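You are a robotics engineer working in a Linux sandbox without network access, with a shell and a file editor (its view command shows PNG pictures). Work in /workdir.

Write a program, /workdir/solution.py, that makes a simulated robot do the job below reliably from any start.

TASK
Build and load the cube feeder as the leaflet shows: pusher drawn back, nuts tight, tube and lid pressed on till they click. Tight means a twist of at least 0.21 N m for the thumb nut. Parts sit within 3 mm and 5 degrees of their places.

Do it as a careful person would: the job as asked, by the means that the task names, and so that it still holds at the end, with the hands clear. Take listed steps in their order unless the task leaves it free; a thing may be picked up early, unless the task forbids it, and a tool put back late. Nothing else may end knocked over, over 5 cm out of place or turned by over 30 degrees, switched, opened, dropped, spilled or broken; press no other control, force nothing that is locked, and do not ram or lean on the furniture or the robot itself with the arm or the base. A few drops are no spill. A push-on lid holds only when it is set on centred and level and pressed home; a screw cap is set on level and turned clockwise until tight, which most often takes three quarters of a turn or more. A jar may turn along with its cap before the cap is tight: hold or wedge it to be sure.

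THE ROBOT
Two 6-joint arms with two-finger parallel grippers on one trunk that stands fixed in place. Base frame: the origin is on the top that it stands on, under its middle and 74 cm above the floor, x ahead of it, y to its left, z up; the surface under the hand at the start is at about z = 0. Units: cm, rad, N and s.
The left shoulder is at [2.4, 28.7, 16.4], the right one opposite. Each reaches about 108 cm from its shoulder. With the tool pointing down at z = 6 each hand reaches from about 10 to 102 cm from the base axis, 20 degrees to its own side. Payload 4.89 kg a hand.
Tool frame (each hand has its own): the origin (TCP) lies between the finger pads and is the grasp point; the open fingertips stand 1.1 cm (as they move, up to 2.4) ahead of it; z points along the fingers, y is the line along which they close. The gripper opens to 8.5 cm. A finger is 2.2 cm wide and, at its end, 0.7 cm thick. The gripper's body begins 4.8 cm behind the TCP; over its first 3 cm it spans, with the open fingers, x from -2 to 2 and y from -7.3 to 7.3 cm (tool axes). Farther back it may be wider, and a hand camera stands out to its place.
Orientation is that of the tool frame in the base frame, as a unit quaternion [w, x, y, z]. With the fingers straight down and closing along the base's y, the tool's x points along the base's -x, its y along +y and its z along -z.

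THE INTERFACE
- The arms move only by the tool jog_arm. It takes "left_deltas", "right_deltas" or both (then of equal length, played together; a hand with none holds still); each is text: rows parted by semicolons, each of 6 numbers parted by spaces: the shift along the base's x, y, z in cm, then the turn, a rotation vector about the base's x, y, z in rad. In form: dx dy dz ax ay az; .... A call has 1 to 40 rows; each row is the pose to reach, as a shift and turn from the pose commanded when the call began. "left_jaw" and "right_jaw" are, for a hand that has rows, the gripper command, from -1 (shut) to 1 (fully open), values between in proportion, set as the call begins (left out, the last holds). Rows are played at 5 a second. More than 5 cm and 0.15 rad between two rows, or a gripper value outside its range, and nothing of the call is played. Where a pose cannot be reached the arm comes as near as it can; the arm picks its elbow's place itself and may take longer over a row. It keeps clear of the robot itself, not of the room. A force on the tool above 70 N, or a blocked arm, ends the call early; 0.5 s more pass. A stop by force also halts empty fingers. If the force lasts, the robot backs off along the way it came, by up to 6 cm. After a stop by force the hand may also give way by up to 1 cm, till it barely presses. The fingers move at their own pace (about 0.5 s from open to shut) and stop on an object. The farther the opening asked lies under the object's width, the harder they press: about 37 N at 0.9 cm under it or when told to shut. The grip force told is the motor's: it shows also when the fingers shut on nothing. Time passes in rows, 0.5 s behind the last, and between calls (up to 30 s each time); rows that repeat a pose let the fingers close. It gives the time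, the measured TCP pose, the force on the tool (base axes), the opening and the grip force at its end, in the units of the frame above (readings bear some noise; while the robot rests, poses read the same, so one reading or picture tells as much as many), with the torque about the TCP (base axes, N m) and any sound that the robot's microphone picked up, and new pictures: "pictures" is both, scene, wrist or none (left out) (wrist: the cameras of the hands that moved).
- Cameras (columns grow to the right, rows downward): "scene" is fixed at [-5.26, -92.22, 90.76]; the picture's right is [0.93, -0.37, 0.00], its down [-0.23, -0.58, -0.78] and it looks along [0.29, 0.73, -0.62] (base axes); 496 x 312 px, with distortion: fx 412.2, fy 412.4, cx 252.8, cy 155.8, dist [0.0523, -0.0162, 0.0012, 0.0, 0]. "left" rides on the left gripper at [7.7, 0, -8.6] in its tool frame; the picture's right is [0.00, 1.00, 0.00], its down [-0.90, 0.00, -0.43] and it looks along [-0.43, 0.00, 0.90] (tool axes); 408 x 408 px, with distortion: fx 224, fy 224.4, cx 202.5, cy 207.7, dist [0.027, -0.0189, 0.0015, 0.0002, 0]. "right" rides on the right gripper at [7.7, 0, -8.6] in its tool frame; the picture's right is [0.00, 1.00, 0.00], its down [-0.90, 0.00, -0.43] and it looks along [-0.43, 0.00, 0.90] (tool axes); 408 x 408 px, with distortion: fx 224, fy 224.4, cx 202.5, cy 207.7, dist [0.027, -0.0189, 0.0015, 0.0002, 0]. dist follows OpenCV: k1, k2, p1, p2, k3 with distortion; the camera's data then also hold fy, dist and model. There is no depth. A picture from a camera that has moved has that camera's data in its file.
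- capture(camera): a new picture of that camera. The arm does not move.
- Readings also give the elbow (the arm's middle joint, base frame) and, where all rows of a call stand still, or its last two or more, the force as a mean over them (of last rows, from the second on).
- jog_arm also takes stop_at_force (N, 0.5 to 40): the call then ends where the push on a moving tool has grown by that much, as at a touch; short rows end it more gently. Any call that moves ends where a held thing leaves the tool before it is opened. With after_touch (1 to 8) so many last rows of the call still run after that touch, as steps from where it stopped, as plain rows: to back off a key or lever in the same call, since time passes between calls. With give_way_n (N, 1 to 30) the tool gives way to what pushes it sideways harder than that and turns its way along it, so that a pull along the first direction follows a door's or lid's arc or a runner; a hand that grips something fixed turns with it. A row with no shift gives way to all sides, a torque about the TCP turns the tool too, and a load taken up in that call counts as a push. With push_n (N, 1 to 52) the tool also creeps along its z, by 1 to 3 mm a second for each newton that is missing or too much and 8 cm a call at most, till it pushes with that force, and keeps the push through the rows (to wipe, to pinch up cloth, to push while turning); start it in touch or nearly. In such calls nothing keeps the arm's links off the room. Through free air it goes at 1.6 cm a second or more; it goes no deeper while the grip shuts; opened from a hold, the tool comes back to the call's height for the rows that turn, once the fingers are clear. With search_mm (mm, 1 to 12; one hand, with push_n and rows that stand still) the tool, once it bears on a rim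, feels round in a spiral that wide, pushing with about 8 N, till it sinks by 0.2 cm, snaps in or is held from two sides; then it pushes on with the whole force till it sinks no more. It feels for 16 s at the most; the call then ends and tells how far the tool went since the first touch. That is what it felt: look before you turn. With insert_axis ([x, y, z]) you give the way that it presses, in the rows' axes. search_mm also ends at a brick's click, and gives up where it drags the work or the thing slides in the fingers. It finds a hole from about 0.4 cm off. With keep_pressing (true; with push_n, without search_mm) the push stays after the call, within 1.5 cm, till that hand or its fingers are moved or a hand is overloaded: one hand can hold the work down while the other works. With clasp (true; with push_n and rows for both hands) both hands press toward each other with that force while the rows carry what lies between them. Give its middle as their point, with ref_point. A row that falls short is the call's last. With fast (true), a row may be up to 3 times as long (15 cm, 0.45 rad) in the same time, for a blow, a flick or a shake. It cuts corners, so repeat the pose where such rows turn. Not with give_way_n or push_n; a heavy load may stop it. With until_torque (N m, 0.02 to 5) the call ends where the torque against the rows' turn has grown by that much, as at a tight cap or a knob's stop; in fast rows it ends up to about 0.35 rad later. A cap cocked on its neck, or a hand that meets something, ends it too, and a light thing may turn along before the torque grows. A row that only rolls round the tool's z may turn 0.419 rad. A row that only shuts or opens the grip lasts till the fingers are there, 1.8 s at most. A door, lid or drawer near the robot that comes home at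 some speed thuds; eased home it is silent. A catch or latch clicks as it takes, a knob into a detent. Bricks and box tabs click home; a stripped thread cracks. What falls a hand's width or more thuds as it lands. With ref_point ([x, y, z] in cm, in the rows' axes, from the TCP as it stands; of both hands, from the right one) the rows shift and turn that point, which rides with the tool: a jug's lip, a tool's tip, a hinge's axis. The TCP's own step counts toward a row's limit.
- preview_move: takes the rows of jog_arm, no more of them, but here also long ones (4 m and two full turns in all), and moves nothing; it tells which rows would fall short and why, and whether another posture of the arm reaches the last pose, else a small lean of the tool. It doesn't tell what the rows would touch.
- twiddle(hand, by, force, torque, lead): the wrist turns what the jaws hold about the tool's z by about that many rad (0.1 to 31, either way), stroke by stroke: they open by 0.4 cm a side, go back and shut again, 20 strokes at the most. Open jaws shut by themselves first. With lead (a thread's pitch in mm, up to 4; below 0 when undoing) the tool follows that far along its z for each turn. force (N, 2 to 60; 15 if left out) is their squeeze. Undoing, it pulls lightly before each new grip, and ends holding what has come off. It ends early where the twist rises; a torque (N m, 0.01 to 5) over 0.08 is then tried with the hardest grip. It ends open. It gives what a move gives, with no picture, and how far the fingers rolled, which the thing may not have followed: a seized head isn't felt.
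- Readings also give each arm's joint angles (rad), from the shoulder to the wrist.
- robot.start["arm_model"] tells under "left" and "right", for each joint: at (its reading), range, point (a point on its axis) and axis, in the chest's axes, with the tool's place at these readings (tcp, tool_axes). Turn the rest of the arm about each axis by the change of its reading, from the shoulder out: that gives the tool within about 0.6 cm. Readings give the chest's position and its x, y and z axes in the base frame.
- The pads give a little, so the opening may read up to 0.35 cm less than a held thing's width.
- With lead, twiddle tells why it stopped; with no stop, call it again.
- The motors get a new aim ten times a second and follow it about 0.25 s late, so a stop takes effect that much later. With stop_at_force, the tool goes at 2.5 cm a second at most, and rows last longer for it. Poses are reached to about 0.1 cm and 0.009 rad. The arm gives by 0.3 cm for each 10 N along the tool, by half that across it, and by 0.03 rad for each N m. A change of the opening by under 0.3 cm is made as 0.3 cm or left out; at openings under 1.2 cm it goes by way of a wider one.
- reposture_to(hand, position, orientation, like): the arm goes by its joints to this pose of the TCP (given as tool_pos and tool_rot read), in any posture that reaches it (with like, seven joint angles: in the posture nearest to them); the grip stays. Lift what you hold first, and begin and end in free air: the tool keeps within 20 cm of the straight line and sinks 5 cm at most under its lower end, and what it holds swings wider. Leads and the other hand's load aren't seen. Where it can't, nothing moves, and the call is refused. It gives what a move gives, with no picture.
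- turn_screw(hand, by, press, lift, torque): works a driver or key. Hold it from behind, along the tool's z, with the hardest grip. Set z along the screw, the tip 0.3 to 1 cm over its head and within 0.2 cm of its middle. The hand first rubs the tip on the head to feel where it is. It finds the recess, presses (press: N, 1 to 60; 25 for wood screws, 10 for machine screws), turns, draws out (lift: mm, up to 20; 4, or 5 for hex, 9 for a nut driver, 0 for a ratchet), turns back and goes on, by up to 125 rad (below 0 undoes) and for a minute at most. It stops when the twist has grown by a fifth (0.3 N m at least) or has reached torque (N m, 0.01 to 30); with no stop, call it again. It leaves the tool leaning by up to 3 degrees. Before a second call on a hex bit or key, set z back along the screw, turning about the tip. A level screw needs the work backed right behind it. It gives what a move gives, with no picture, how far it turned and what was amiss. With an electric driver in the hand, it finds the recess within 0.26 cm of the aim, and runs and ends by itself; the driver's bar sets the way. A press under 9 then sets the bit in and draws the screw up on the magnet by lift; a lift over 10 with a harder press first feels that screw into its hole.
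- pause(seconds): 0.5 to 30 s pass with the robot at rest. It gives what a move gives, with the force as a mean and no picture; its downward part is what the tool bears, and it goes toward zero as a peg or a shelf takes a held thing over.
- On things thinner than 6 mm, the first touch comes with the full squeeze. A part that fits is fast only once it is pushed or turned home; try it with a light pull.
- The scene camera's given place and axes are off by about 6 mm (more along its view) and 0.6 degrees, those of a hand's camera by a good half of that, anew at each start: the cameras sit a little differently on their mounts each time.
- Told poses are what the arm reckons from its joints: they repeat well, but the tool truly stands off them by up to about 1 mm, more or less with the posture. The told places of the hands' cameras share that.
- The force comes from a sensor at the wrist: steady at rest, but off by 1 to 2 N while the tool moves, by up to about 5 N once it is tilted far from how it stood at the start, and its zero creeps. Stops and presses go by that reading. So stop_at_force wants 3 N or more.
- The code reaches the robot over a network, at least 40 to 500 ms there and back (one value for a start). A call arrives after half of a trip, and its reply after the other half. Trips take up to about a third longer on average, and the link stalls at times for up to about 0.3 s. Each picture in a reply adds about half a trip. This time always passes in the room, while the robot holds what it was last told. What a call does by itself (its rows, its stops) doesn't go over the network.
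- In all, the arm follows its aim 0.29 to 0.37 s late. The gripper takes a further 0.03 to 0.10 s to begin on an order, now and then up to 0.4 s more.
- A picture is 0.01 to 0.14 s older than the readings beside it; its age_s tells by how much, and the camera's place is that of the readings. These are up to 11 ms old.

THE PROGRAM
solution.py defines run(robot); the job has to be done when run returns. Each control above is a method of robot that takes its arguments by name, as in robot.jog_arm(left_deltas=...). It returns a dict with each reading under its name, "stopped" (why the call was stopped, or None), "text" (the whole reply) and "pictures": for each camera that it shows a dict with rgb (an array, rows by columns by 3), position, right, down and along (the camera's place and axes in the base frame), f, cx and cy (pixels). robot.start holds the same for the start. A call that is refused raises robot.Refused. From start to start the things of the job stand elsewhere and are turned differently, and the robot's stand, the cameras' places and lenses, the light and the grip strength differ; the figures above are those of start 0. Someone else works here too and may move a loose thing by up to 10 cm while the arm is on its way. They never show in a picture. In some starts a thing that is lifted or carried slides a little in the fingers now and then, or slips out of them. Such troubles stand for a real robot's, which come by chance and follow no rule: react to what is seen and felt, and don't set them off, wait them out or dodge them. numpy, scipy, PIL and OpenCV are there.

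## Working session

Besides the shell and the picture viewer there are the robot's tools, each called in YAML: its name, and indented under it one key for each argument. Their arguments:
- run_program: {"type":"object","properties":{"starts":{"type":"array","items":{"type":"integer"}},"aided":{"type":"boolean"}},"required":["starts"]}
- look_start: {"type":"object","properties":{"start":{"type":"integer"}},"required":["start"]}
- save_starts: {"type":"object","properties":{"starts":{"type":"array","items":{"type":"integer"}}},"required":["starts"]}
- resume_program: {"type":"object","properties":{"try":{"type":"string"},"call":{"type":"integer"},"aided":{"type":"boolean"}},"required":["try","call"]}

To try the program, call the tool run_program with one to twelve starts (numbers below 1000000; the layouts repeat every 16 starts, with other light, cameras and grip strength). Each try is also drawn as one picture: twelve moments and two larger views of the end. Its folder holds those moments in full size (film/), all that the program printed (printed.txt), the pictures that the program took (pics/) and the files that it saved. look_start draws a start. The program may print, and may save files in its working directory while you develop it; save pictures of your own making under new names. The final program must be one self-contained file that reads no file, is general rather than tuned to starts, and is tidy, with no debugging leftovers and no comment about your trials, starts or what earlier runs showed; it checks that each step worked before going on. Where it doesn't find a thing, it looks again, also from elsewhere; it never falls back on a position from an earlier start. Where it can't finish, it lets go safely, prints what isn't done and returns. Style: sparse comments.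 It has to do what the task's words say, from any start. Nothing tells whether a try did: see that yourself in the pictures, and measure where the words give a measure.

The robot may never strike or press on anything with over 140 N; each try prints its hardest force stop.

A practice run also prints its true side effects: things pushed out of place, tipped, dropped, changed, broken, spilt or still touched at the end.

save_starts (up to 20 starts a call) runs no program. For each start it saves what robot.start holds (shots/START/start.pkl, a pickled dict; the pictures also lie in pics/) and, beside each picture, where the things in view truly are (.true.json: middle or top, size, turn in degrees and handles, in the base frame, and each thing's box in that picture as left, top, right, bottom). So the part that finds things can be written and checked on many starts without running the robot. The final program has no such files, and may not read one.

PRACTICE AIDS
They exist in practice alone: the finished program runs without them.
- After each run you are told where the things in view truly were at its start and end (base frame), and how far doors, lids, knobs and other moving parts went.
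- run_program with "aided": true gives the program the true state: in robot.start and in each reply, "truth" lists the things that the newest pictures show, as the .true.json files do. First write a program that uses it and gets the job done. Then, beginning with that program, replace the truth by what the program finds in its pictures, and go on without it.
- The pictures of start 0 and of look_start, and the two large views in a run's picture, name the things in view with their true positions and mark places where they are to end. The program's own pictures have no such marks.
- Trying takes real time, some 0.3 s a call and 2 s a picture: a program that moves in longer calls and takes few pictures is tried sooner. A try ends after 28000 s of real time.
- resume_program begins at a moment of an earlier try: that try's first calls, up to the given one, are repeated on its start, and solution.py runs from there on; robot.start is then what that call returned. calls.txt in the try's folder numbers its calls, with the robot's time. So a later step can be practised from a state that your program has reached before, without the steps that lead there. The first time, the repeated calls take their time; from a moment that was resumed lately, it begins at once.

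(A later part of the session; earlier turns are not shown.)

View /workdir/dev/chk071.png

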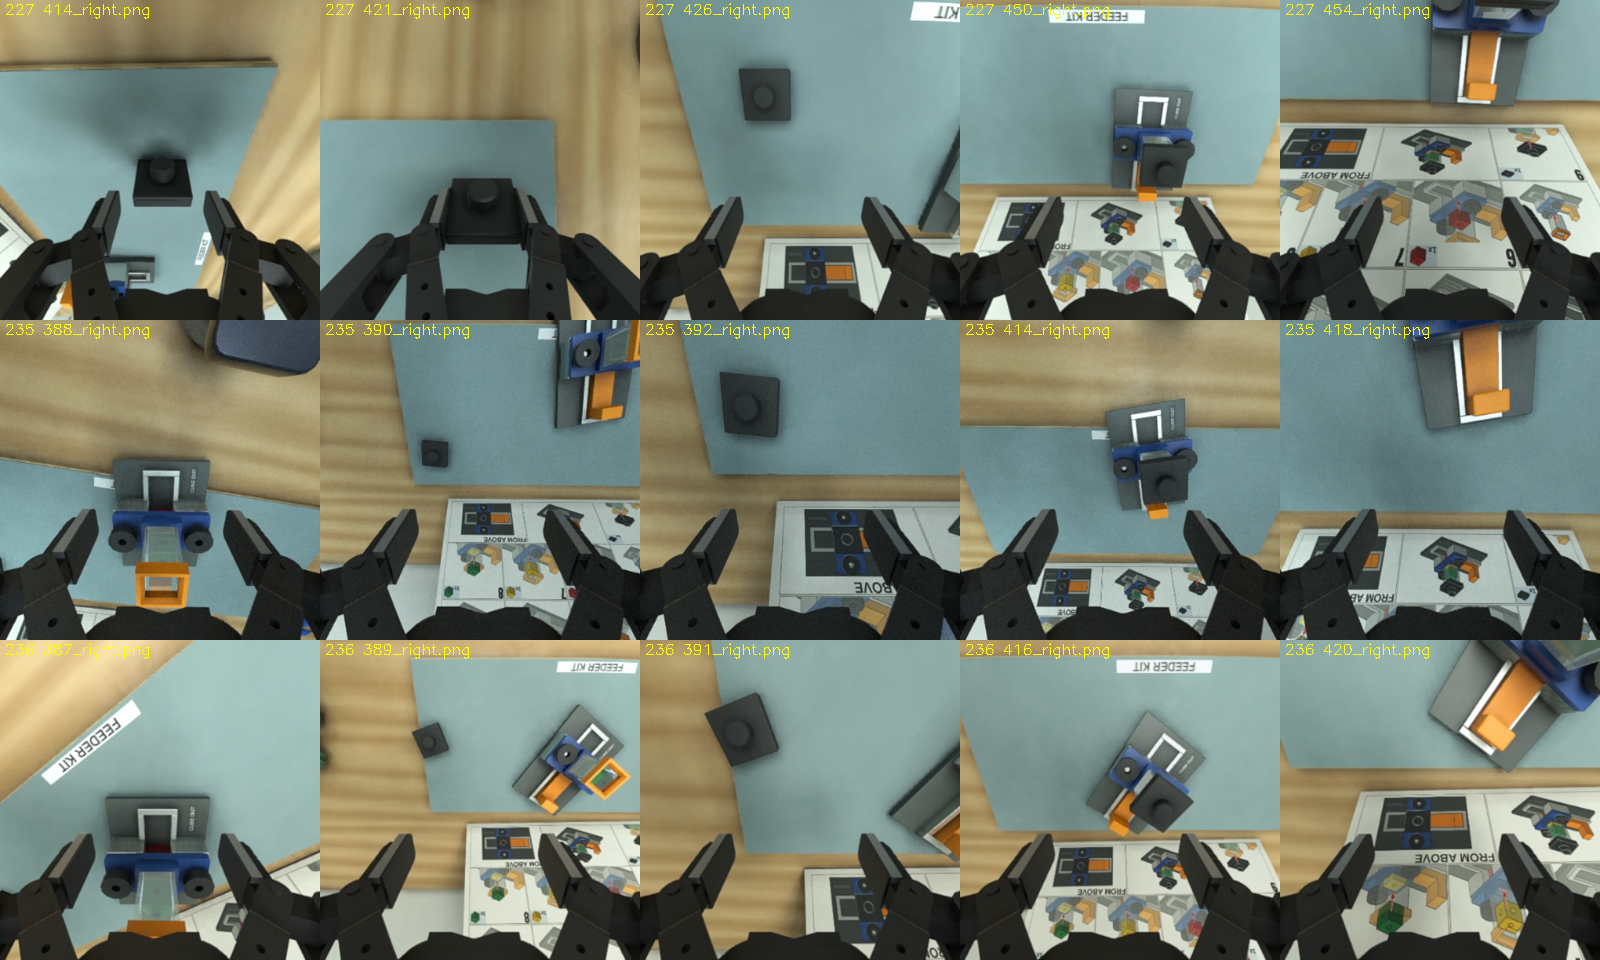

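run_program:
  starts: [238,239,240,241,242,243,244,245,246,247,248,249]

```text
start 238: the program ran to its end; ended at 609 s after 325 calls; force stops 0; side effects: none; picture: runs/072_start238/film.png
truly, at the start (base frame, cm): feeder base middle [38.3, -0.9, 3.8], turned 141.0 degrees; pusher middle [40.3, 14.4, 3.7], turned -158.0 degrees; bridge plate middle [26.8, 21.6, 2.1], turned 82.0 degrees; test cube middle [43.2, -28.6, 2.5], turned 25.0 degrees; test cube middle [33.9, -16.1, 2.5], turned -84.0 degrees; test cube middle [27.8, -34.2, 1.3], turned 38.0 degrees; thumb nut middle [24.4, -1.0, 2.0], turned -168.0 degrees; thumb nut middle [23.8, 6.5, 2.0], turned -77.0 degrees; cube tube middle [41.7, -14.6, 4.5], turned -106.0 degrees; tube lid middle [25.5, -25.2, 2.5], turned -119.0 degrees; blue plug middle [54.2, 32.7, 0.7], turned -15.0 degrees; blue plug middle [50.8, 32.7, 0.7], turned -176.0 degrees; green plug middle [47.2, 32.7, 0.7], turned -5.0 degrees; feeder leaflet middle [60.4, -6.1, 13.3], turned -88.0 degrees; green plug middle [43.8, 32.7, 0.7], turned -64.0 degrees; blue lead middle [52.5, 44.5, 0.2]
truly, at the end (base frame, cm): feeder base middle [38.2, -0.9, 3.8], turned 141.0 degrees; pusher middle [41.2, -3.3, 4.7], turned 141.0 degrees; bridge plate middle [37.3, -0.1, 5.8], turned 141.0 degrees; test cube middle [37.3, -0.3, 6.0], turned -129.0 degrees; test cube middle [37.3, -0.2, 8.4], turned -40.0 degrees; thumb nut middle [34.8, -3.2, 6.4], turned 155.0 degrees; thumb nut middle [39.8, 3.0, 6.4], turned -113.0 degrees; cube tube middle [37.3, -0.1, 9.0], turned -129.0 degrees; tube lid middle [37.3, -0.1, 12.8], turned -129.0 degrees; white plug middle [36.8, 32.7, 0.7], turned -64.0 degrees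; green t-shirt middle [34.0, -59.3, 2.5], its own corners (two of the hem, then the upper outer ends) [[37.8, -60.8, 0.2], [33.7, -55.9, 3.9], [31.8, -48.6, 1.8], [39.2, -69.8, 0.1]], the middle of its top edge [22.1, -54.0, 0.5], 23% lying open; red plug middle [33.2, 32.7, 0.7], turned -4.0 degrees; red plug middle [29.8, 32.7, 0.7], turned -84.0 degrees; yellow plug middle [26.2, 32.7, 0.7], turned -42.0 degrees; yellow plug middle [22.7, 32.7, 0.7], turned -11.0 degrees
The feeder is built and loaded.

start 239: the program ran to its end; ended at 755 s after 334 calls; force stops 0; side effects: none; picture: runs/072_start239/film.png
truly, at the start (base frame, cm): feeder base middle [37.0, -4.3, 3.8], turned -90.0 degrees; pusher middle [46.5, 14.6, 3.7], turned -26.0 degrees; bridge plate middle [28.7, 16.7, 2.1], turned -169.0 degrees; test cube middle [26.6, -29.2, 2.5], turned -24.0 degrees; test cube middle [45.6, -22.9, 2.5], turned 54.0 degrees; test cube middle [42.2, -30.5, 2.5], turned 40.0 degrees; thumb nut middle [25.2, 0.6, 2.0], turned 56.0 degrees; thumb nut middle [46.4, 7.0, 2.0], turned 44.0 degrees; cube tube middle [47.0, -2.5, 4.5], turned 71.0 degrees; tube lid middle [34.7, -33.5, 2.1], turned 0.0 degrees; feeder leaflet middle [62.9, -9.6, 13.3], turned -92.0 degrees; blue plug middle [54.2, 32.7, 0.7], turned -15.0 degrees; blue plug middle [50.8, 32.7, 0.7], turned -176.0 degrees; green plug middle [47.2, 32.7, 0.7], turned -5.0 degrees; green plug middle [43.8, 32.7, 0.7], turned -64.0 degrees; white plug middle [40.2, 32.7, 0.7], turned -5.0 degrees
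truly, at the end (base frame, cm): feeder base middle [37.0, -4.3, 3.8], turned -90.0 degrees; pusher middle [37.0, -0.4, 4.7], turned -90.0 degrees; bridge plate middle [37.0, -5.5, 5.8], turned 90.0 degrees; test cube middle [37.0, -5.3, 3.5], turned -2.0 degrees; test cube middle [37.0, -5.6, 5.9], turned 90.0 degrees; test cube middle [37.1, -5.4, 8.4], turned 1.0 degrees; thumb nut middle [33.0, -5.5, 6.4], turned -22.0 degrees; thumb nut middle [41.0, -5.5, 6.4], turned -46.0 degrees; cube tube middle [37.0, -5.5, 9.0], turned 91.0 degrees; tube lid middle [37.0, -5.5, 12.8], turned 1.0 degrees; red lead middle [31.5, 44.5, 0.2]; white plug middle [40.2, 32.7, 0.7], turned -5.0 degrees; white plug middle [36.8, 32.7, 0.7], turned -64.0 degrees; green plug middle [43.8, 32.7, 0.7], turned -64.0 degrees; green t-shirt middle [34.0, -59.3, 2.5], its own corners (two of the hem, then the upper outer ends) [[37.8, -60.8, 0.2], [33.7, -55.9, 3.9], [31.8, -48.6, 1.8], [39.2, -69.8, 0.1]], the middle of its top edge [22.1, -54.0, 0.5], 23% lying open; red plug middle [33.2, 32.7, 0.7], turned -4.0 degrees
The feeder is built and loaded.

start 240: the program ran to its end; ended at 748 s after 349 calls; force stops 0; side effects: none; picture: runs/072_start240/film.png
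truly, at the start (base frame, cm): feeder base middle [37.6, -0.9, 3.8], turned -92.0 degrees; pusher middle [35.8, 15.8, 3.7], turned 96.0 degrees; bridge plate middle [26.9, 4.2, 2.1], turned -175.0 degrees; test cube middle [53.2, -26.0, 1.3], turned 178.0 degrees; test cube middle [45.4, -21.3, 2.5], turned 41.0 degrees; test cube middle [24.8, -16.1, 2.5], turned 78.0 degrees; thumb nut middle [27.5, 15.7, 2.0], turned -2.0 degrees; cube tube middle [48.9, -3.5, 4.5], turned -125.0 degrees; tube lid middle [30.5, -26.4, 2.5], turned -29.0 degrees; feeder leaflet middle [63.1, 2.7, 13.3], turned -90.0 degrees; blue plug middle [50.8, 37.7, 0.7], turned -176.0 degrees; blue plug middle [54.2, 37.7, 0.7], turned -15.0 degrees; green plug middle [47.2, 37.7, 0.7], turned -5.0 degrees; green plug middle [43.8, 37.7, 0.7], turned -64.0 degrees; white plug middle [40.2, 37.7, 0.7], turned -5.0 degrees; white plug middle [36.8, 37.7, 0.7], turned -64.0 degrees
truly, at the end (base frame, cm): feeder base middle [37.5, -1.0, 3.8], turned -93.0 degrees; pusher middle [37.7, 2.9, 4.7], turned -93.0 degrees; bridge plate middle [37.4, -2.1, 5.8], turned -93.0 degrees; test cube middle [37.3, -2.1, 3.5], turned -27.0 degrees; test cube middle [37.3, -2.1, 6.0], turned -2.0 degrees; test cube middle [37.5, -2.1, 8.4], turned 90.0 degrees; thumb nut middle [33.5, -2.0, 6.4], turned -50.0 degrees; thumb nut middle [41.5, -2.3, 6.4], turned 8.0 degrees; cube tube middle [37.4, -2.1, 9.0], turned -93.0 degrees; tube lid middle [37.4, -2.1, 12.8], turned -3.0 degrees; green t-shirt middle [34.0, -54.3, 2.5], its own corners (two of the hem, then the upper outer ends) [[37.8, -55.8, 0.2], [33.7, -50.9, 3.9], [31.8, -43.6, 1.8], [39.2, -64.8, 0.1]], the middle of its top edge [22.1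, -49.0, 0.5], 23% lying open; white lead middle [38.5, 49.4, 0.2]; green lead middle [45.5, 49.4, 0.2]; red lead middle [31.5, 49.5, 0.2]; blue lead middle [52.5, 49.5, 0.2]
Setback: the red cube lies askew before the pusher.
The feeder is built and loaded.

start 241: the program ran to its end; ended at 785 s after 357 calls; force stops 0; side effects: none; picture: runs/072_start241/film.png
truly, at the start (base frame, cm): feeder base middle [37.0, -10.0, 3.8], turned -90.0 degrees; pusher middle [28.8, 9.8, 3.7], turned 129.0 degrees; bridge plate middle [29.8, 20.3, 1.8], turned 139.0 degrees; test cube middle [30.4, -22.2, 2.5], turned -120.0 degrees; test cube middle [44.0, -21.6, 2.5], turned 99.0 degrees; test cube middle [32.6, -28.6, 2.5], turned -6.0 degrees; thumb nut middle [24.7, -3.0, 2.0], turned -82.0 degrees; thumb nut middle [45.7, -7.7, 2.0], turned 11.0 degrees; cube tube middle [47.4, -15.7, 4.5], turned 27.0 degrees; tube lid middle [51.1, -36.2, 2.1], turned 14.0 degrees; feeder leaflet middle [63.0, -10.0, 13.3], turned -90.0 degrees; blue plug middle [54.2, 27.7, 0.7], turned -15.0 degrees; blue plug middle [50.8, 27.7, 0.7], turned -176.0 degrees; green plug middle [47.2, 27.7, 0.7], turned -5.0 degrees; green plug middle [43.7, 27.7, 0.7], turned -64.0 degrees; white plug middle [40.2, 27.7, 0.7], turned -5.0 degrees
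truly, at the end (base frame, cm): feeder base middle [36.9, -9.8, 3.8], turned -90.0 degrees; pusher middle [36.9, -6.0, 4.7], turned -90.0 degrees; bridge plate middle [36.9, -11.0, 5.8], turned 89.0 degrees; test cube middle [37.0, -11.1, 3.5], turned 179.0 degrees; test cube middle [36.9, -10.9, 6.0], turned -3.0 degrees; test cube middle [36.9, -10.9, 8.4], turned 1.0 degrees; thumb nut middle [32.9, -11.0, 6.4], turned -137.0 degrees; thumb nut middle [40.9, -11.1, 6.4], turned -45.0 degrees; cube tube middle [36.9, -11.0, 9.0], turned -1.0 degrees; tube lid middle [36.9, -11.0, 12.8], turned -1.0 degrees; white lead middle [38.5, 39.5, 0.2]; green lead middle [45.5, 39.5, 0.2]; red lead middle [31.5, 39.5, 0.2]; blue lead middle [52.5, 39.5, 0.2]; white plug middle [40.2, 27.7, 0.7], turned -5.0 degrees; white plug middle [36.7, 27.7, 0.7], turned -64.0 degrees
The feeder is built and loaded.

start 242: the program ran to its end; ended at 723 s after 368 calls; force stops 0; side effects: none; picture: runs/072_start242/film.png
truly, at the start (base frame, cm): feeder base middle [28.7, -5.6, 3.8], turned 26.0 degrees; pusher middle [44.4, 22.0, 3.7], turned -37.0 degrees; bridge plate middle [26.4, 18.2, 2.1], turned 23.0 degrees; test cube middle [47.9, -30.5, 2.5], turned -106.0 degrees; test cube middle [38.4, -20.6, 2.5], turned -61.0 degrees; test cube middle [40.7, -28.7, 2.5], turned 106.0 degrees; thumb nut middle [40.7, 15.1, 2.0], turned -73.0 degrees; thumb nut middle [34.8, 12.5, 2.0], turned -64.0 degrees; cube tube middle [46.8, -8.3, 4.5], turned -3.0 degrees; tube lid middle [23.5, -19.5, 2.2], turned 138.0 degrees; feeder leaflet middle [63.0, -5.0, 13.3], turned -90.0 degrees; blue plug middle [54.2, 32.7, 0.7], turned -15.0 degrees; blue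 plug middle [50.8, 32.7, 0.7], turned -176.0 degrees; green plug middle [47.2, 32.7, 0.7], turned -5.0 degrees; green plug middle [43.8, 32.7, 0.7], turned -64.0 degrees; white plug middle [40.2, 32.7, 0.7], turned -5.0 degrees
truly, at the end (base frame, cm): feeder base middle [28.7, -5.5, 3.8], turned 27.0 degrees; pusher middle [25.3, -7.3, 4.7], turned 27.0 degrees; bridge plate middle [29.7, -5.0, 5.8], turned 27.0 degrees; test cube middle [29.8, -5.2, 3.5], turned -63.0 degrees; test cube middle [29.6, -5.1, 5.9], turned -63.0 degrees; test cube middle [29.7, -4.9, 8.4], turned 117.0 degrees; thumb nut middle [31.6, -8.5, 6.4], turned -142.0 degrees; thumb nut middle [28.0, -1.4, 6.4], turned -139.0 degrees; cube tube middle [29.7, -5.0, 9.0], turned 27.0 degrees; tube lid middle [29.7, -5.0, 12.8], turned -153.0 degrees; white lead middle [38.5, 44.4, 0.2]; green lead middle [45.5, 44.4, 0.2]; red lead middle [31.5, 44.5, 0.2]; white plug middle [40.2, 32.7, 0.7], turned -5.0 degrees; white plug middle [36.8, 32.7, 0.7], turned -64.0 degrees; green plug middle [43.8, 32.7, 0.7], turned -64.0 degrees
The feeder is built and loaded.

start 243: the program ran to its end; ended at 936 s after 383 calls; force stops 0; side effects: none; picture: runs/072_start243/film.png
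truly, at the start (base frame, cm): feeder base middle [42.0, 2.5, 3.8], turned 178.0 degrees; pusher middle [28.4, 2.4, 3.7], turned 87.0 degrees; bridge plate middle [24.0, 22.7, 1.7], turned -40.0 degrees; test cube middle [40.3, -35.8, 1.3], turned 17.0 degrees; test cube middle [51.9, -22.1, 1.3], turned 83.0 degrees; test cube middle [30.4, -32.9, 2.5], turned -43.0 degrees; thumb nut middle [38.5, 14.7, 2.0], turned -72.0 degrees; thumb nut middle [43.9, 24.2, 1.0], turned -16.0 degrees; cube tube middle [34.4, -23.4, 4.5], turned 126.0 degrees; tube lid middle [23.1, -29.1, 2.3], turned -110.0 degrees; feeder leaflet middle [63.0, -5.0, 13.3], turned -90.0 degrees; blue plug middle [54.2, 32.7, 0.7], turned -15.0 degrees; blue plug middle [50.8, 32.7, 0.7], turned -176.0 degrees; green plug middle [47.2, 32.7, 0.7], turned -5.0 degrees; green plug middle [43.8, 32.7, 0.7], turned -64.0 degrees; white plug middle [40.2, 32.7, 0.7], turned -5.0 degrees
truly, at the end (base frame, cm): feeder base middle [42.0, 2.4, 3.8], turned 178.0 degrees; pusher middle [45.9, 2.3, 4.7], turned 178.0 degrees; bridge plate middle [40.8, 2.5, 5.8], turned -2.0 degrees; test cube middle [41.0, 2.4, 6.0], turned 88.0 degrees; test cube middle [41.0, 2.6, 8.4], turned -1.0 degrees; thumb nut middle [40.7, -1.5, 6.4], turned -45.0 degrees; thumb nut middle [41.0, 6.5, 6.4], turned -47.0 degrees; cube tube middle [40.8, 2.5, 9.0], turned 88.0 degrees; tube lid middle [40.8, 2.5, 12.8], turned -92.0 degrees; green t-shirt middle [34.0, -59.3, 2.5], its own corners (two of the hem, then the upper outer ends) [[37.8, -60.8, 0.2], [33.7, -55.9, 3.9], [31.8, -48.6, 1.8], [39.2, -69.8, 0.1]], the middle of its top edge [22.1, -54.0, 0.5], 23% lying open
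Setback: the pusher has moved.
The feeder is built and loaded.

start 244: the program ran to its end; ended at 906 s after 411 calls; force stops 0; side effects: none; picture: runs/072_start244/film.png
truly, at the start (base frame, cm): feeder base middle [37.0, -5.0, 3.8], turned -90.0 degrees; pusher middle [45.5, 13.5, 3.7], turned -26.0 degrees; bridge plate middle [23.6, 18.6, 2.0], turned -80.0 degrees; test cube middle [21.3, -30.6, 1.3], turned 90.0 degrees; test cube middle [45.4, -24.8, 2.5], turned -40.0 degrees; test cube middle [26.3, -9.1, 2.5], turned 137.0 degrees; thumb nut middle [24.7, 5.9, 2.0], turned 166.0 degrees; thumb nut middle [33.7, 23.8, 1.3], turned 4.0 degrees; cube tube middle [49.1, -6.9, 4.5], turned -69.0 degrees; tube lid middle [50.8, -32.6, 2.1], turned -151.0 degrees; feeder leaflet middle [63.3, -6.4, 13.3], turned -91.0 degrees; blue plug middle [54.2, 32.7, 0.7], turned -15.0 degrees; blue plug middle [50.8, 32.7, 0.7], turned -176.0 degrees; green plug middle [47.2, 32.7, 0.7], turned -5.0 degrees; green plug middle [43.8, 32.7, 0.7], turned -64.0 degrees; white plug middle [40.2, 32.7, 0.7], turned -5.0 degrees
truly, at the end (base frame, cm): feeder base middle [36.9, -4.8, 3.8], turned -90.0 degrees; pusher middle [37.0, -1.0, 4.7], turned -91.0 degrees; bridge plate middle [36.9, -6.0, 5.8], turned -90.0 degrees; test cube middle [37.0, -6.0, 8.4], turned 87.0 degrees; thumb nut middle [40.9, -6.0, 6.4], turned 89.0 degrees; thumb nut middle [32.9, -6.0, 6.4], turned -47.0 degrees; cube tube middle [36.9, -6.0, 9.0], turned -91.0 degrees; tube lid middle [36.9, -6.0, 12.8], turned 179.0 degrees; white lead middle [38.5, 44.4, 0.2]; green lead middle [45.5, 44.4, 0.2]; red lead middle [31.5, 44.5, 0.2]; white plug middle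 [40.2, 32.7, 0.7], turned -5.0 degrees; white plug middle [36.8, 32.7, 0.7], turned -64.0 degrees; green plug middle [43.8, 32.7, 0.7], turned -64.0 degrees; green t-shirt middle [34.0, -59.3, 2.5], its own corners (two of the hem, then the upper outer ends) [[37.8, -60.8, 0.2], [33.7, -55.9, 3.9], [31.8, -48.6, 1.8], [39.2, -69.8, 0.1]], the middle of its top edge [22.1, -54.0, 0.5], 23% lying open; red plug middle [33.2, 32.7, 0.7], turned -4.0 degrees
Setback: the red cube had shifted toward the outlet.
Setback: the lid is not where it was.
The feeder is built and loaded.

start 245: the program ran to its end; ended at 975 s after 562 calls; force stops 0; side effects: none; picture: runs/072_start245/film.png
truly, at the start (base frame, cm): feeder base middle [37.0, -15.0, 3.8], turned -90.0 degrees; pusher middle [39.6, 7.2, 3.7], turned -127.0 degrees; bridge plate middle [30.2, 16.1, 0.9], turned 96.0 degrees; test cube middle [31.9, -42.8, 2.5], turned -92.0 degrees; test cube middle [48.2, -11.5, 2.5], turned -63.0 degrees; test cube middle [44.0, -42.1, 2.5], turned 25.0 degrees; thumb nut middle [25.9, -4.8, 2.0], turned 16.0 degrees; thumb nut middle [22.2, 7.2, 1.5], turned 94.0 degrees; cube tube middle [46.8, -2.8, 4.5], turned -85.0 degrees; tube lid middle [50.1, -42.0, 2.2], turned 100.0 degrees; blue plug middle [54.2, 22.7, 0.7], turned -15.0 degrees; blue plug middle [50.8, 22.7, 0.7], turned -176.0 degrees; green plug middle [47.2, 22.7, 0.7], turned -5.0 degrees; green plug middle [43.8, 22.7, 0.7], turned -64.0 degrees; white plug middle [40.2, 22.7, 0.7], turned -5.0 degrees; white plug middle [36.8, 22.7, 0.7], turned -64.0 degrees
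truly, at the end (base frame, cm): feeder base middle [36.9, -14.8, 3.8], turned -91.0 degrees; pusher middle [36.9, -10.9, 4.7], turned -91.0 degrees; bridge plate middle [36.9, -16.1, 5.8], turned -91.0 degrees; test cube middle [36.8, -16.0, 3.5], turned -91.0 degrees; test cube middle [37.0, -16.2, 6.0], turned -1.0 degrees; test cube middle [36.9, -16.2, 8.4], turned -2.0 degrees; thumb nut middle [40.9, -16.1, 6.4], turned -48.0 degrees; thumb nut middle [32.9, -16.0, 6.4], turned 93.0 degrees; cube tube middle [36.9, -16.1, 9.0], turned -91.0 degrees; tube lid middle [36.9, -16.1, 12.8], turned 89.0 degrees; white lead middle [38.5, 34.4, 0.2]; green lead middle [45.5, 34.4, 0.2]; red lead middle [31.5, 34.5, 0.2]; blue lead middle [52.5, 34.5, 0.2]; yellow lead middle [24.5, 34.4, 0.2]; white plug middle [40.2, 22.7, 0.7], turned -5.0 degrees
Setback: the first nut does not come tight.
Setback: the red cube lies askew before the pusher.
The feeder is built and loaded.

start 246: the program ran to its end; ended at 938 s after 404 calls; force stops 0; side effects: none; picture: runs/072_start246/film.png
truly, at the start (base frame, cm): feeder base middle [32.9, 1.0, 3.8], turned 5.0 degrees; pusher middle [33.7, 28.5, 3.3], turned 94.0 degrees; bridge plate middle [23.9, 23.3, 2.1], turned 99.0 degrees; test cube middle [28.9, -28.3, 2.5], turned -95.0 degrees; test cube middle [44.7, -20.8, 2.5], turned -63.0 degrees; test cube middle [27.8, -22.2, 2.5], turned -162.0 degrees; thumb nut middle [34.6, 11.1, 2.0], turned -107.0 degrees; thumb nut middle [18.3, 4.0, 1.4], turned -103.0 degrees; cube tube middle [29.5, -10.4, 4.5], turned -91.0 degrees; tube lid middle [21.2, -12.2, 2.5], turned -19.0 degrees; feeder leaflet middle [58.0, 0.0, 13.3], turned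 -90.0 degrees; blue plug middle [49.2, 37.7, 0.7], turned -15.0 degrees; blue plug middle [45.8, 37.7, 0.7], turned -176.0 degrees; green plug middle [42.2, 37.7, 0.7], turned -5.0 degrees; green plug middle [38.8, 37.7, 0.7], turned -64.0 degrees; white plug middle [35.2, 37.7, 0.7], turned -5.0 degrees
truly, at the end (base frame, cm): feeder base middle [32.8, 1.3, 3.8], turned 5.0 degrees; pusher middle [28.9, 0.9, 4.7], turned 5.0 degrees; bridge plate middle [34.0, 1.4, 5.8], turned 4.0 degrees; test cube middle [34.0, 1.6, 3.5], turned -86.0 degrees; test cube middle [34.0, 1.5, 6.0], turned 94.0 degrees; test cube middle [34.0, 1.5, 8.4], turned -175.0 degrees; thumb nut middle [33.7, 5.4, 6.4], turned 109.0 degrees; thumb nut middle [34.3, -2.6, 6.4], turned -105.0 degrees; cube tube middle [34.0, 1.4, 9.0], turned -85.0 degrees; tube lid middle [34.0, 1.4, 12.8], turned 4.0 degrees; green plug middle [38.8, 37.7, 0.7], turned -64.0 degrees; green plug middle [42.2, 37.7, 0.7], turned -5.0 degrees; white plug middle [35.2, 37.7, 0.7], turned -5.0 degrees; blue plug middle [45.8, 37.7, 0.7], turned -176.0 degrees; white plug middle [31.8, 37.7, 0.7], turned -64.0 degrees; blue lead middle [47.5, 49.5, 0.2]
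Setback: the second nut is not on its stud.
Setback: the red cube had shifted toward the outlet.
The feeder is built and loaded.

start 247: the program ran to its end; ended at 954 s after 412 calls; force stops 0; side effects: none; picture: runs/072_start247/film.png
truly, at the start (base frame, cm): feeder base middle [42.4, -5.4, 3.8], turned -5.0 degrees; pusher middle [42.4, 21.8, 3.7], turned 83.0 degrees; bridge plate middle [23.5, 1.5, 2.0], turned 175.0 degrees; test cube middle [22.1, -30.2, 1.3], turned -3.0 degrees; test cube middle [34.8, -22.6, 2.5], turned 73.0 degrees; test cube middle [28.3, -11.6, 2.5], turned -170.0 degrees; thumb nut middle [27.7, 25.5, 0.8], turned 50.0 degrees; thumb nut middle [36.2, 26.4, 0.8], turned -37.0 degrees; cube tube middle [47.2, -17.4, 4.5], turned -42.0 degrees; tube lid middle [43.7, -31.8, 2.5], turned -146.0 degrees; feeder leaflet middle [62.7, -5.4, 13.3], turned -90.0 degrees; blue plug middle [54.2, 32.7, 0.7], turned -15.0 degrees; blue plug middle [50.8, 32.7, 0.7], turned -176.0 degrees; green plug middle [47.2, 32.7, 0.7], turned -5.0 degrees; feeder kit board middle [37.0, -5.0, 0.6], turned -90.0 degrees; green plug middle [43.7, 32.7, 0.7], turned -64.0 degrees
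truly, at the end (base frame, cm): feeder base middle [42.3, -5.3, 3.8], turned -5.0 degrees; pusher middle [38.4, -5.0, 4.7], turned -5.0 degrees; bridge plate middle [43.5, -5.4, 5.8], turned 175.0 degrees; test cube middle [43.5, -5.3, 3.5], turned -5.0 degrees; test cube middle [43.4, -5.3, 6.0], turned 84.0 degrees; test cube middle [43.4, -5.3, 8.4], turned 84.0 degrees; thumb nut middle [43.2, -9.4, 6.4], turned 101.0 degrees; thumb nut middle [43.8, -1.4, 6.4], turned -19.0 degrees; cube tube middle [43.5, -5.4, 9.0], turned -6.0 degrees; tube lid middle [43.5, -5.4, 12.8], turned 174.0 degrees; white lead middle [38.5, 44.5, 0.2]; green lead middle [45.5, 44.5, 0.2]; red lead middle [31.5, 44.5, 0.2]; white plug middle [40.2, 32.7, 0.7], turned -5.0 degrees; white plug middle [36.7, 32.7, 0.7], turned -64.0 degrees; green plug middle [43.7, 32.7, 0.7], turned -64.0 degrees
Setback: the red cube lies askew before the pusher.
Setback: the red cube had shifted toward the outlet.
The feeder is built and loaded.

start 248: the program ran to its end; ended at 692 s after 353 calls; force stops 0; side effects: none; picture: runs/072_start248/film.png
truly, at the start (base frame, cm): feeder base middle [33.5, 0.4, 3.8], turned -19.0 degrees; pusher middle [32.9, 32.8, 1.4], turned 161.0 degrees; bridge plate middle [45.8, 26.3, 2.1], turned 68.0 degrees; test cube middle [36.5, -26.7, 2.5], turned -135.0 degrees; test cube middle [34.0, -14.5, 2.5], turned -98.0 degrees; test cube middle [49.6, -26.7, 2.5], turned 72.0 degrees; thumb nut middle [23.1, 21.7, 1.3], turned -74.0 degrees; thumb nut middle [45.2, 16.5, 2.0], turned 75.0 degrees; cube tube middle [49.2, -8.2, 4.5], turned -175.0 degrees; tube lid middle [23.2, -21.8, 2.3], turned -59.0 degrees; blue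 plug middle [50.8, 37.7, 0.7], turned -176.0 degrees; green plug middle [47.2, 37.7, 0.7], turned -5.0 degrees; blue plug middle [54.2, 37.7, 0.7], turned -15.0 degrees; green plug middle [43.8, 37.7, 0.7], turned -64.0 degrees; white plug middle [40.2, 37.7, 0.7], turned -4.0 degrees; white plug middle [36.8, 37.7, 0.7], turned -167.0 degrees
truly, at the end (base frame, cm): feeder base middle [33.4, 0.4, 3.8], turned -19.0 degrees; pusher middle [29.8, 1.7, 4.7], turned -19.0 degrees; bridge plate middle [34.6, 0.0, 5.8], turned 161.0 degrees; test cube middle [34.5, -0.1, 3.5], turned 21.0 degrees; test cube middle [34.8, 0.1, 6.0], turned -109.0 degrees; test cube middle [34.7, 0.0, 8.4], turned 72.0 degrees; thumb nut middle [33.3, -3.8, 6.4], turned -123.0 degrees; thumb nut middle [35.8, 3.8, 6.4], turned 28.0 degrees; cube tube middle [34.6, 0.0, 9.0], turned 161.0 degrees; tube lid middle [34.6, 0.0, 12.8], turned -109.0 degrees; green t-shirt middle [34.0, -54.3, 2.5], its own corners (two of the hem, then the upper outer ends) [[37.8, -55.8, 0.2], [33.7, -50.9, 3.9], [31.8, -43.6, 1.8], [39.2, -64.8, 0.1]], the middle of its top edge [22.1, -49.0, 0.5], 23% lying open; white plug middle [40.2, 37.7, 0.7], turned -4.0 degrees; white plug middle [36.8, 37.7, 0.7], turned -167.0 degrees; green plug middle [43.8, 37.7, 0.7], turned -64.0 degrees; white lead middle [38.5, 49.5, 0.2]; green lead middle [45.5, 49.4, 0.2]
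The feeder is built and loaded.

start 249: the program ran to its end; ended at 703 s after 355 calls; force stops 0; side effects: none; picture: runs/072_start249/film.png
truly, at the start (base frame, cm): feeder base middle [37.0, -5.0, 3.8], turned -90.0 degrees; pusher middle [37.7, 25.8, 3.2], turned 83.0 degrees; bridge plate middle [35.5, 11.0, 2.1], turned 148.0 degrees; test cube middle [48.4, -27.2, 2.5], turned 175.0 degrees; test cube middle [36.4, -22.4, 2.5], turned 88.0 degrees; test cube middle [28.8, -27.8, 2.5], turned -169.0 degrees; thumb nut middle [27.8, -4.1, 2.0], turned -48.0 degrees; thumb nut middle [45.1, 14.4, 2.0], turned -131.0 degrees; cube tube middle [47.9, -18.7, 4.5], turned -8.0 degrees; tube lid middle [22.6, -12.5, 2.1], turned -180.0 degrees; feeder leaflet middle [62.5, -5.6, 13.3], turned -92.0 degrees; blue plug middle [54.2, 32.7, 0.7], turned -15.0 degrees; blue plug middle [50.8, 32.7, 0.7], turned -176.0 degrees; green plug middle [47.2, 32.7, 0.7], turned -5.0 degrees; green plug middle [43.8, 32.7, 0.7], turned -64.0 degrees; feeder kit board middle [37.0, -5.0, 0.6], turned -90.0 degrees
truly, at the end (base frame, cm): feeder base middle [37.0, -5.0, 3.8], turned -90.0 degrees; pusher middle [37.0, -1.1, 4.7], turned -91.0 degrees; bridge plate middle [37.0, -6.2, 5.8], turned 90.0 degrees; test cube middle [36.9, -6.3, 6.0], turned 90.0 degrees; test cube middle [37.1, -6.2, 8.4], turned 180.0 degrees; thumb nut middle [41.0, -6.2, 6.4], turned -109.0 degrees; thumb nut middle [33.0, -6.1, 6.4], turned 158.0 degrees; cube tube middle [37.0, -6.2, 9.0], turned 0.0 degrees; tube lid middle [37.0, -6.2, 12.8], turned 180.0 degrees; green lead middle [45.5, 44.4, 0.2]; white plug middle [40.2, 32.7, 0.7], turned -5.0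 degrees; white plug middle [36.8, 32.7, 0.7], turned -64.0 degrees; green plug middle [43.8, 32.7, 0.7], turned -64.0 degrees; green t-shirt middle [34.0, -59.3, 2.5], its own corners (two of the hem, then the upper outer ends) [[37.8, -60.8, 0.2], [33.7, -55.9, 3.9], [31.8, -48.6, 1.8], [39.2, -69.8, 0.1]], the middle of its top edge [22.1, -54.0, 0.5], 23% lying open; red plug middle [33.2, 32.7, 0.7], turned -4.0 degrees; green plug middle [47.2, 32.7, 0.7], turned -5.0 degrees
Setback: the lid is not where it was.
The feeder is built and loaded.
```

```bash
cd /workdir/dev; OMP_NUM_THREADS=1 timeout 400 python3 t29.py tubes2.pkl 072 | grep -v '^cal\|^foot'; cat t29.py; grep -n "^def \|^class \|    def " p4_task.py
```

```text
072_start238 [(0, np.float64(0.99)), (1, np.float64(0.99)), (2, np.float64(0.98))] [[0.07, 1.34]]
072_start239 [(0, np.float64(0.98)), (1, np.float64(0.99)), (2, np.float64(0.98))] [[-0.08, -0.68]]
072_start240 [(0, np.float64(0.98)), (0, np.float64(0.93)), (1, np.float64(0.99)), (2, np.float64(0.98))] [[-0.08, 1.32]]
072_start241 [(0, np.float64(0.96)), (1, np.float64(0.98)), (2, np.float64(0.98))] [[0.03, -0.47]]
072_start242 [(0, np.float64(0.98)), (1, np.float64(0.99)), (2, np.float64(0.99))] [[-0.06, -0.72]]
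072_start243 [(0, np.float64(0.98)), (1, np.float64(0.99)), (2, np.float64(0.99))] [[-0.04, 0.92]]
072_start244 [(0, np.float64(0.98)), (1, np.float64(0.97)), (1, np.float64(0.98)), (2, np.float64(0.98))] [[-0.07, 0.63]]
072_start245 [(0, np.float64(0.97)), (1, np.float64(0.98)), (1, np.float64(0.99)), (2, np.float64(0.98))] [[-0.03, -0.86]]
072_start246 [(0, np.float64(0.98)), (0, np.float64(0.98)), (1, np.float64(0.99)), (2, np.float64(0.99))] [[0.01, -0.05]]
072_start247 [(0, np.float64(0.98)), (0, np.float64(0.96)), (1, np.float64(0.99)), (1, np.float64(0.97)), (2, np.float64(0.98))] [[0.08, 1.24]]
072_start248 [(0, np.float64(0.98)), (1, np.float64(0.98)), (2, np.float64(0.99))] [[-0.04, 0.17]]
072_start249 [(0, np.float64(0.97)), (1, np.float64(0.99)), (2, np.float64(0.99))] [[-0.07, 1.52]]
from t19 import *
import sys
import pickle, multiprocessing as mp
START={0:(37.6,-0.9,-92),1:(37,-10,-90),2:(28.7,-5.6,26),3:(42,2.5,178),4:(37,-5,-90),5:(37,-15,-90),6:(32.9,1,5),7:(42.4,-5.4,-5),8:(33.5,0.4,-19),9:(37,-5,-90),10:(37,-5,-90),11:(24.2,-2.1,-170),12:(40.2,-2,146),13:(36,-15.8,-90),14:(38.3,-0.9,141),15:(37,-4.3,-90)}
def thaw(v):
    v.image=cv2.GaussianBlur(np.asarray(v.rgb,np.float32),(0,0),0.6); return v
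def gather(run):
    try:
        g0=START[int(run.split('start')[1])%16]
        eyes={}
        for side in ('left','right'): eyes[side],B=cal(run,pose((*g0[:2],BOARD_TOP),(0,0,np.radians(g0[2]))),side)
        pics=sorted((n,side) for side in ('left','right') for n in numbers(run,side) if n>150)
        tv=[];out=[]
        for n,side in pics:
            d=json.load(open(f'/workdir/runs/{run}/pics/{n:03d}_{side}.json'))
            p=apply(inv(B),d['position'])
            if 13.0<p[0]<17 and abs(p[1])<0.9 and 17.3<p[2]<21.7: out.append((n,side))
            if abs(np.hypot(p[0]-1.2,p[1])-2.2)<0.7 and abs(p[2]-25.1)<0.5: tv.append((n,side))
        res=[]
        for a,b in zip(tv,tv[1:]):
            if b[0]-a[0] in (2,3) and a[1]==b[1]:
                vs=[pv(run,n,eyes[s],s) for n,s in (a,b)]
                B=align(BASE,B,vs,(8,6,4,3,2,1.5,1.2),FLAT,blockers=assembly(B)[1:])
                ms=[face_height(vs,B@pose((CHUTE_X,0,FLOOR+2.5*(k+1))),c,np.arange(-0.3,0.31,0.1))[0] for k,c in enumerate(('red','yellow','green'))]
                res.append((int(np.argmax(ms)),max(ms),B,vs))
        outs=[]
        for n,s in out[-1:]:
            v=pv(run,n,eyes[s],s); B2=align(BASE,B,[v],(6,4,3,2,1.5,1.2),FLAT,blockers=assembly(B)[1:]); outs.append((B2,v))
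        for v in [v for r in res for v in r[3]]+[v for _,v in outs]:
            for k in list(v.__dict__):
                if k not in ('rgb','lens','told','eye','tool','width','size','fingers','n'): del v.__dict__[k]
        return run,res,outs
    except Exception as e:
        print(run,'ERR',repr(e)); return run,[],[]
if __name__=='__main__':
    runs=[os.path.basename(r) for r in sorted(glob.glob('/workdir/runs/*')) if os.path.basename(r)[:3] in sys.argv[2:]]
    with mp.Pool(2) as p: D=p.map(gather,runs,1)
    pickle.dump(D,open(sys.argv[1],'wb'))
    for run,res,outs in D: print(run,[(k,round(m,2)) for k,m,_,_ in res],[np.round((lambda a:(a[0],np.degrees(a[1])))(foot_misfit(thaw(v),B@pose((CHUTE_X,0,FLOOR)))),2).tolist() for B,v in outs])
19:def note(*words):
23:class Hands:
26:    def __init__(self, robot):
34:    def outline(arm, first, last=None):
43:    def passes(self, arm, T, points, margin):
49:    def route(self, arm, start, goal, roll, width):
72:    def travel(self, arm, goal, width=None):
90:    def detour(self, arm, goal, width):
111:    def take_turn(self, arm):
119:    def leaning(arm, point, lean, way):
124:    def view_poses(self, arm, point, offsets, yaw):
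136:    def look_at(self, arm, point, offsets, yaw=0.0):
145:    def arms_near(self, point, bias=0.0):
149:    def busy_first(self):
153:class Finder(Hands):
156:    def survey(self, x=36.0, height=42.0):
168:    def sight_base(self, views):
181:    def move_base(self, T):
187:    def track_base(self, views, held=(), spread=FLAT):
197:    def check_base(self, arm, views, strict=False):
203:    def find_base(self, arm):
210:    def calibrate_arm(self, arm):
226:    def take_stock(self):
246:    def blockers_for(self, part, on_feeder=None):
254:    def loose_parts(self):
257:    def sight(self, part, views, least, near=None, on_feeder=False):
296:    def search(self, part):
312:    def lose(self, part, where=None):
316:    def doubt(self, part):
320:    def review(self, views):
330:    def round_up(self, wanted):
340:    def overlook(self, arm, part):
347:    def examine(self, arm, part):
363:    def steadied(self, part, T, views, blockers=()):
373:    def track(self, part, views, held=()):
384:class Handler(Finder):
387:    def grasp_room(self, part, grasp, T):
400:    def reachable(arm, tool):
403:    def pick(self, arm, part, grasp, views):
429:    def centred(grip, grasp):
435:    def lift(arm):
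439:    def check_grip(arm, view):
449:    def release(self, arm):
454:    def free_spots(self, arm, part, near):
472:    def landings(self, arm, part, grasp, R, spots, tool):
480:    def transfers(self, arm, part, T, stage, patience):
490:    def moving_plan(self, arm, part):
503:    def relocate(self, arm, part, views):
511:    def set_down(self, arm, T):
526:    def drags(self, part):
543:    def dislodge(self, part):
554:    def put_aside(self, arm):
564:class Builder(Handler):
571:    def home_of(self, part):
585:    def place_of(self, part):
594:    def fitting_plan(self, arm, part, raised=0.0):
621:    def lies_in_place(self, part):
628:    def arm_for(self, part):
636:    def fetch(self, part):
659:    def make_room(self, part):
668:    def line_up(self, arm, symmetry):
692:    def slide_in(self, arm, goal, force, slack):
706:    def seat_pusher(self, arm, goal):
726:    def seat_bridge(self, arm, goal):
729:    def seat_nut(self, arm, goal):
734:    def clicks(self):
738:    def check_clicks(self):
744:    def snap_in(self, arm, goal):
755:    def seat_cube(self, arm, goal):
761:    def over_nut(self, part, turn, tips):
765:    def run_down(self, arm, part):
785:    def wrench(self, arm, part):
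812:    def tighten(self, arm, part):
822:    def confirm(self, arm, part):
844:    def confirm_cube(self, arm, part):
869:    def check_outlet(self, newest):
876:    def square_stack(self, top, turn):
900:    def look_in_outlet(self):
913:    def work_pusher(self, stroke):
918:    def square_up(self, newest, tipped, ahead, aside, turn):
941:    def nudge_back(self, ahead):
961:    def shove_back(self):
992:    def fit(self, part):
1008:    def recover(self):
1028:    def attempt(self, step, *arguments):
1041:    def build(self):
1057:    def withdraw(self):
1071:def run(robot):
```

```bash
cd /workdir/runs; for s in 240 248 245; do ls 072_start$s/pics/*.png | tail -32 | xargs -n1 basename | tr '\n' ' '; echo; done
```

```text
281_left.png 283_left.png 285_left.png 297_left.png 299_left.png 301_left.png 303_left.png 306_right.png 308_right.png 310_right.png 313_right.png 319_right.png 329_right.png 331_right.png 334_right.png 336_right.png 338_right.png 340_right.png 342_right.png 349_right.png 360_right.png 362_right.png 364_right.png 366_right.png 368_right.png 370_right.png 372_right.png 379_right.png 390_right.png 392_right.png 394_right.png 396_right.png 
285_right.png 294_right.png 296_right.png 298_right.png 300_right.png 302_right.png 304_right.png 310_right.png 319_right.png 321_right.png 323_right.png 325_right.png 327_right.png 329_right.png 331_right.png 338_right.png 346_right.png 348_right.png 350_right.png 353_right.png 355_right.png 357_right.png 359_right.png 365_right.png 370_right.png 372_right.png 375_right.png 381_right.png 389_right.png 391_right.png 393_right.png 395_right.png 
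499_right.png 501_right.png 505_left.png 507_left.png 509_left.png 512_left.png 525_left.png 527_left.png 529_left.png 531_left.png 533_left.png 536_right.png 538_right.png 540_right.png 543_right.png 549_right.png 560_right.png 562_right.png 564_right.png 566_right.png 568_right.png 570_right.png 573_right.png 579_right.png 584_right.png 586_right.png 588_right.png 594_right.png 604_right.png 607_right.png 609_right.png 611_right.png 
```

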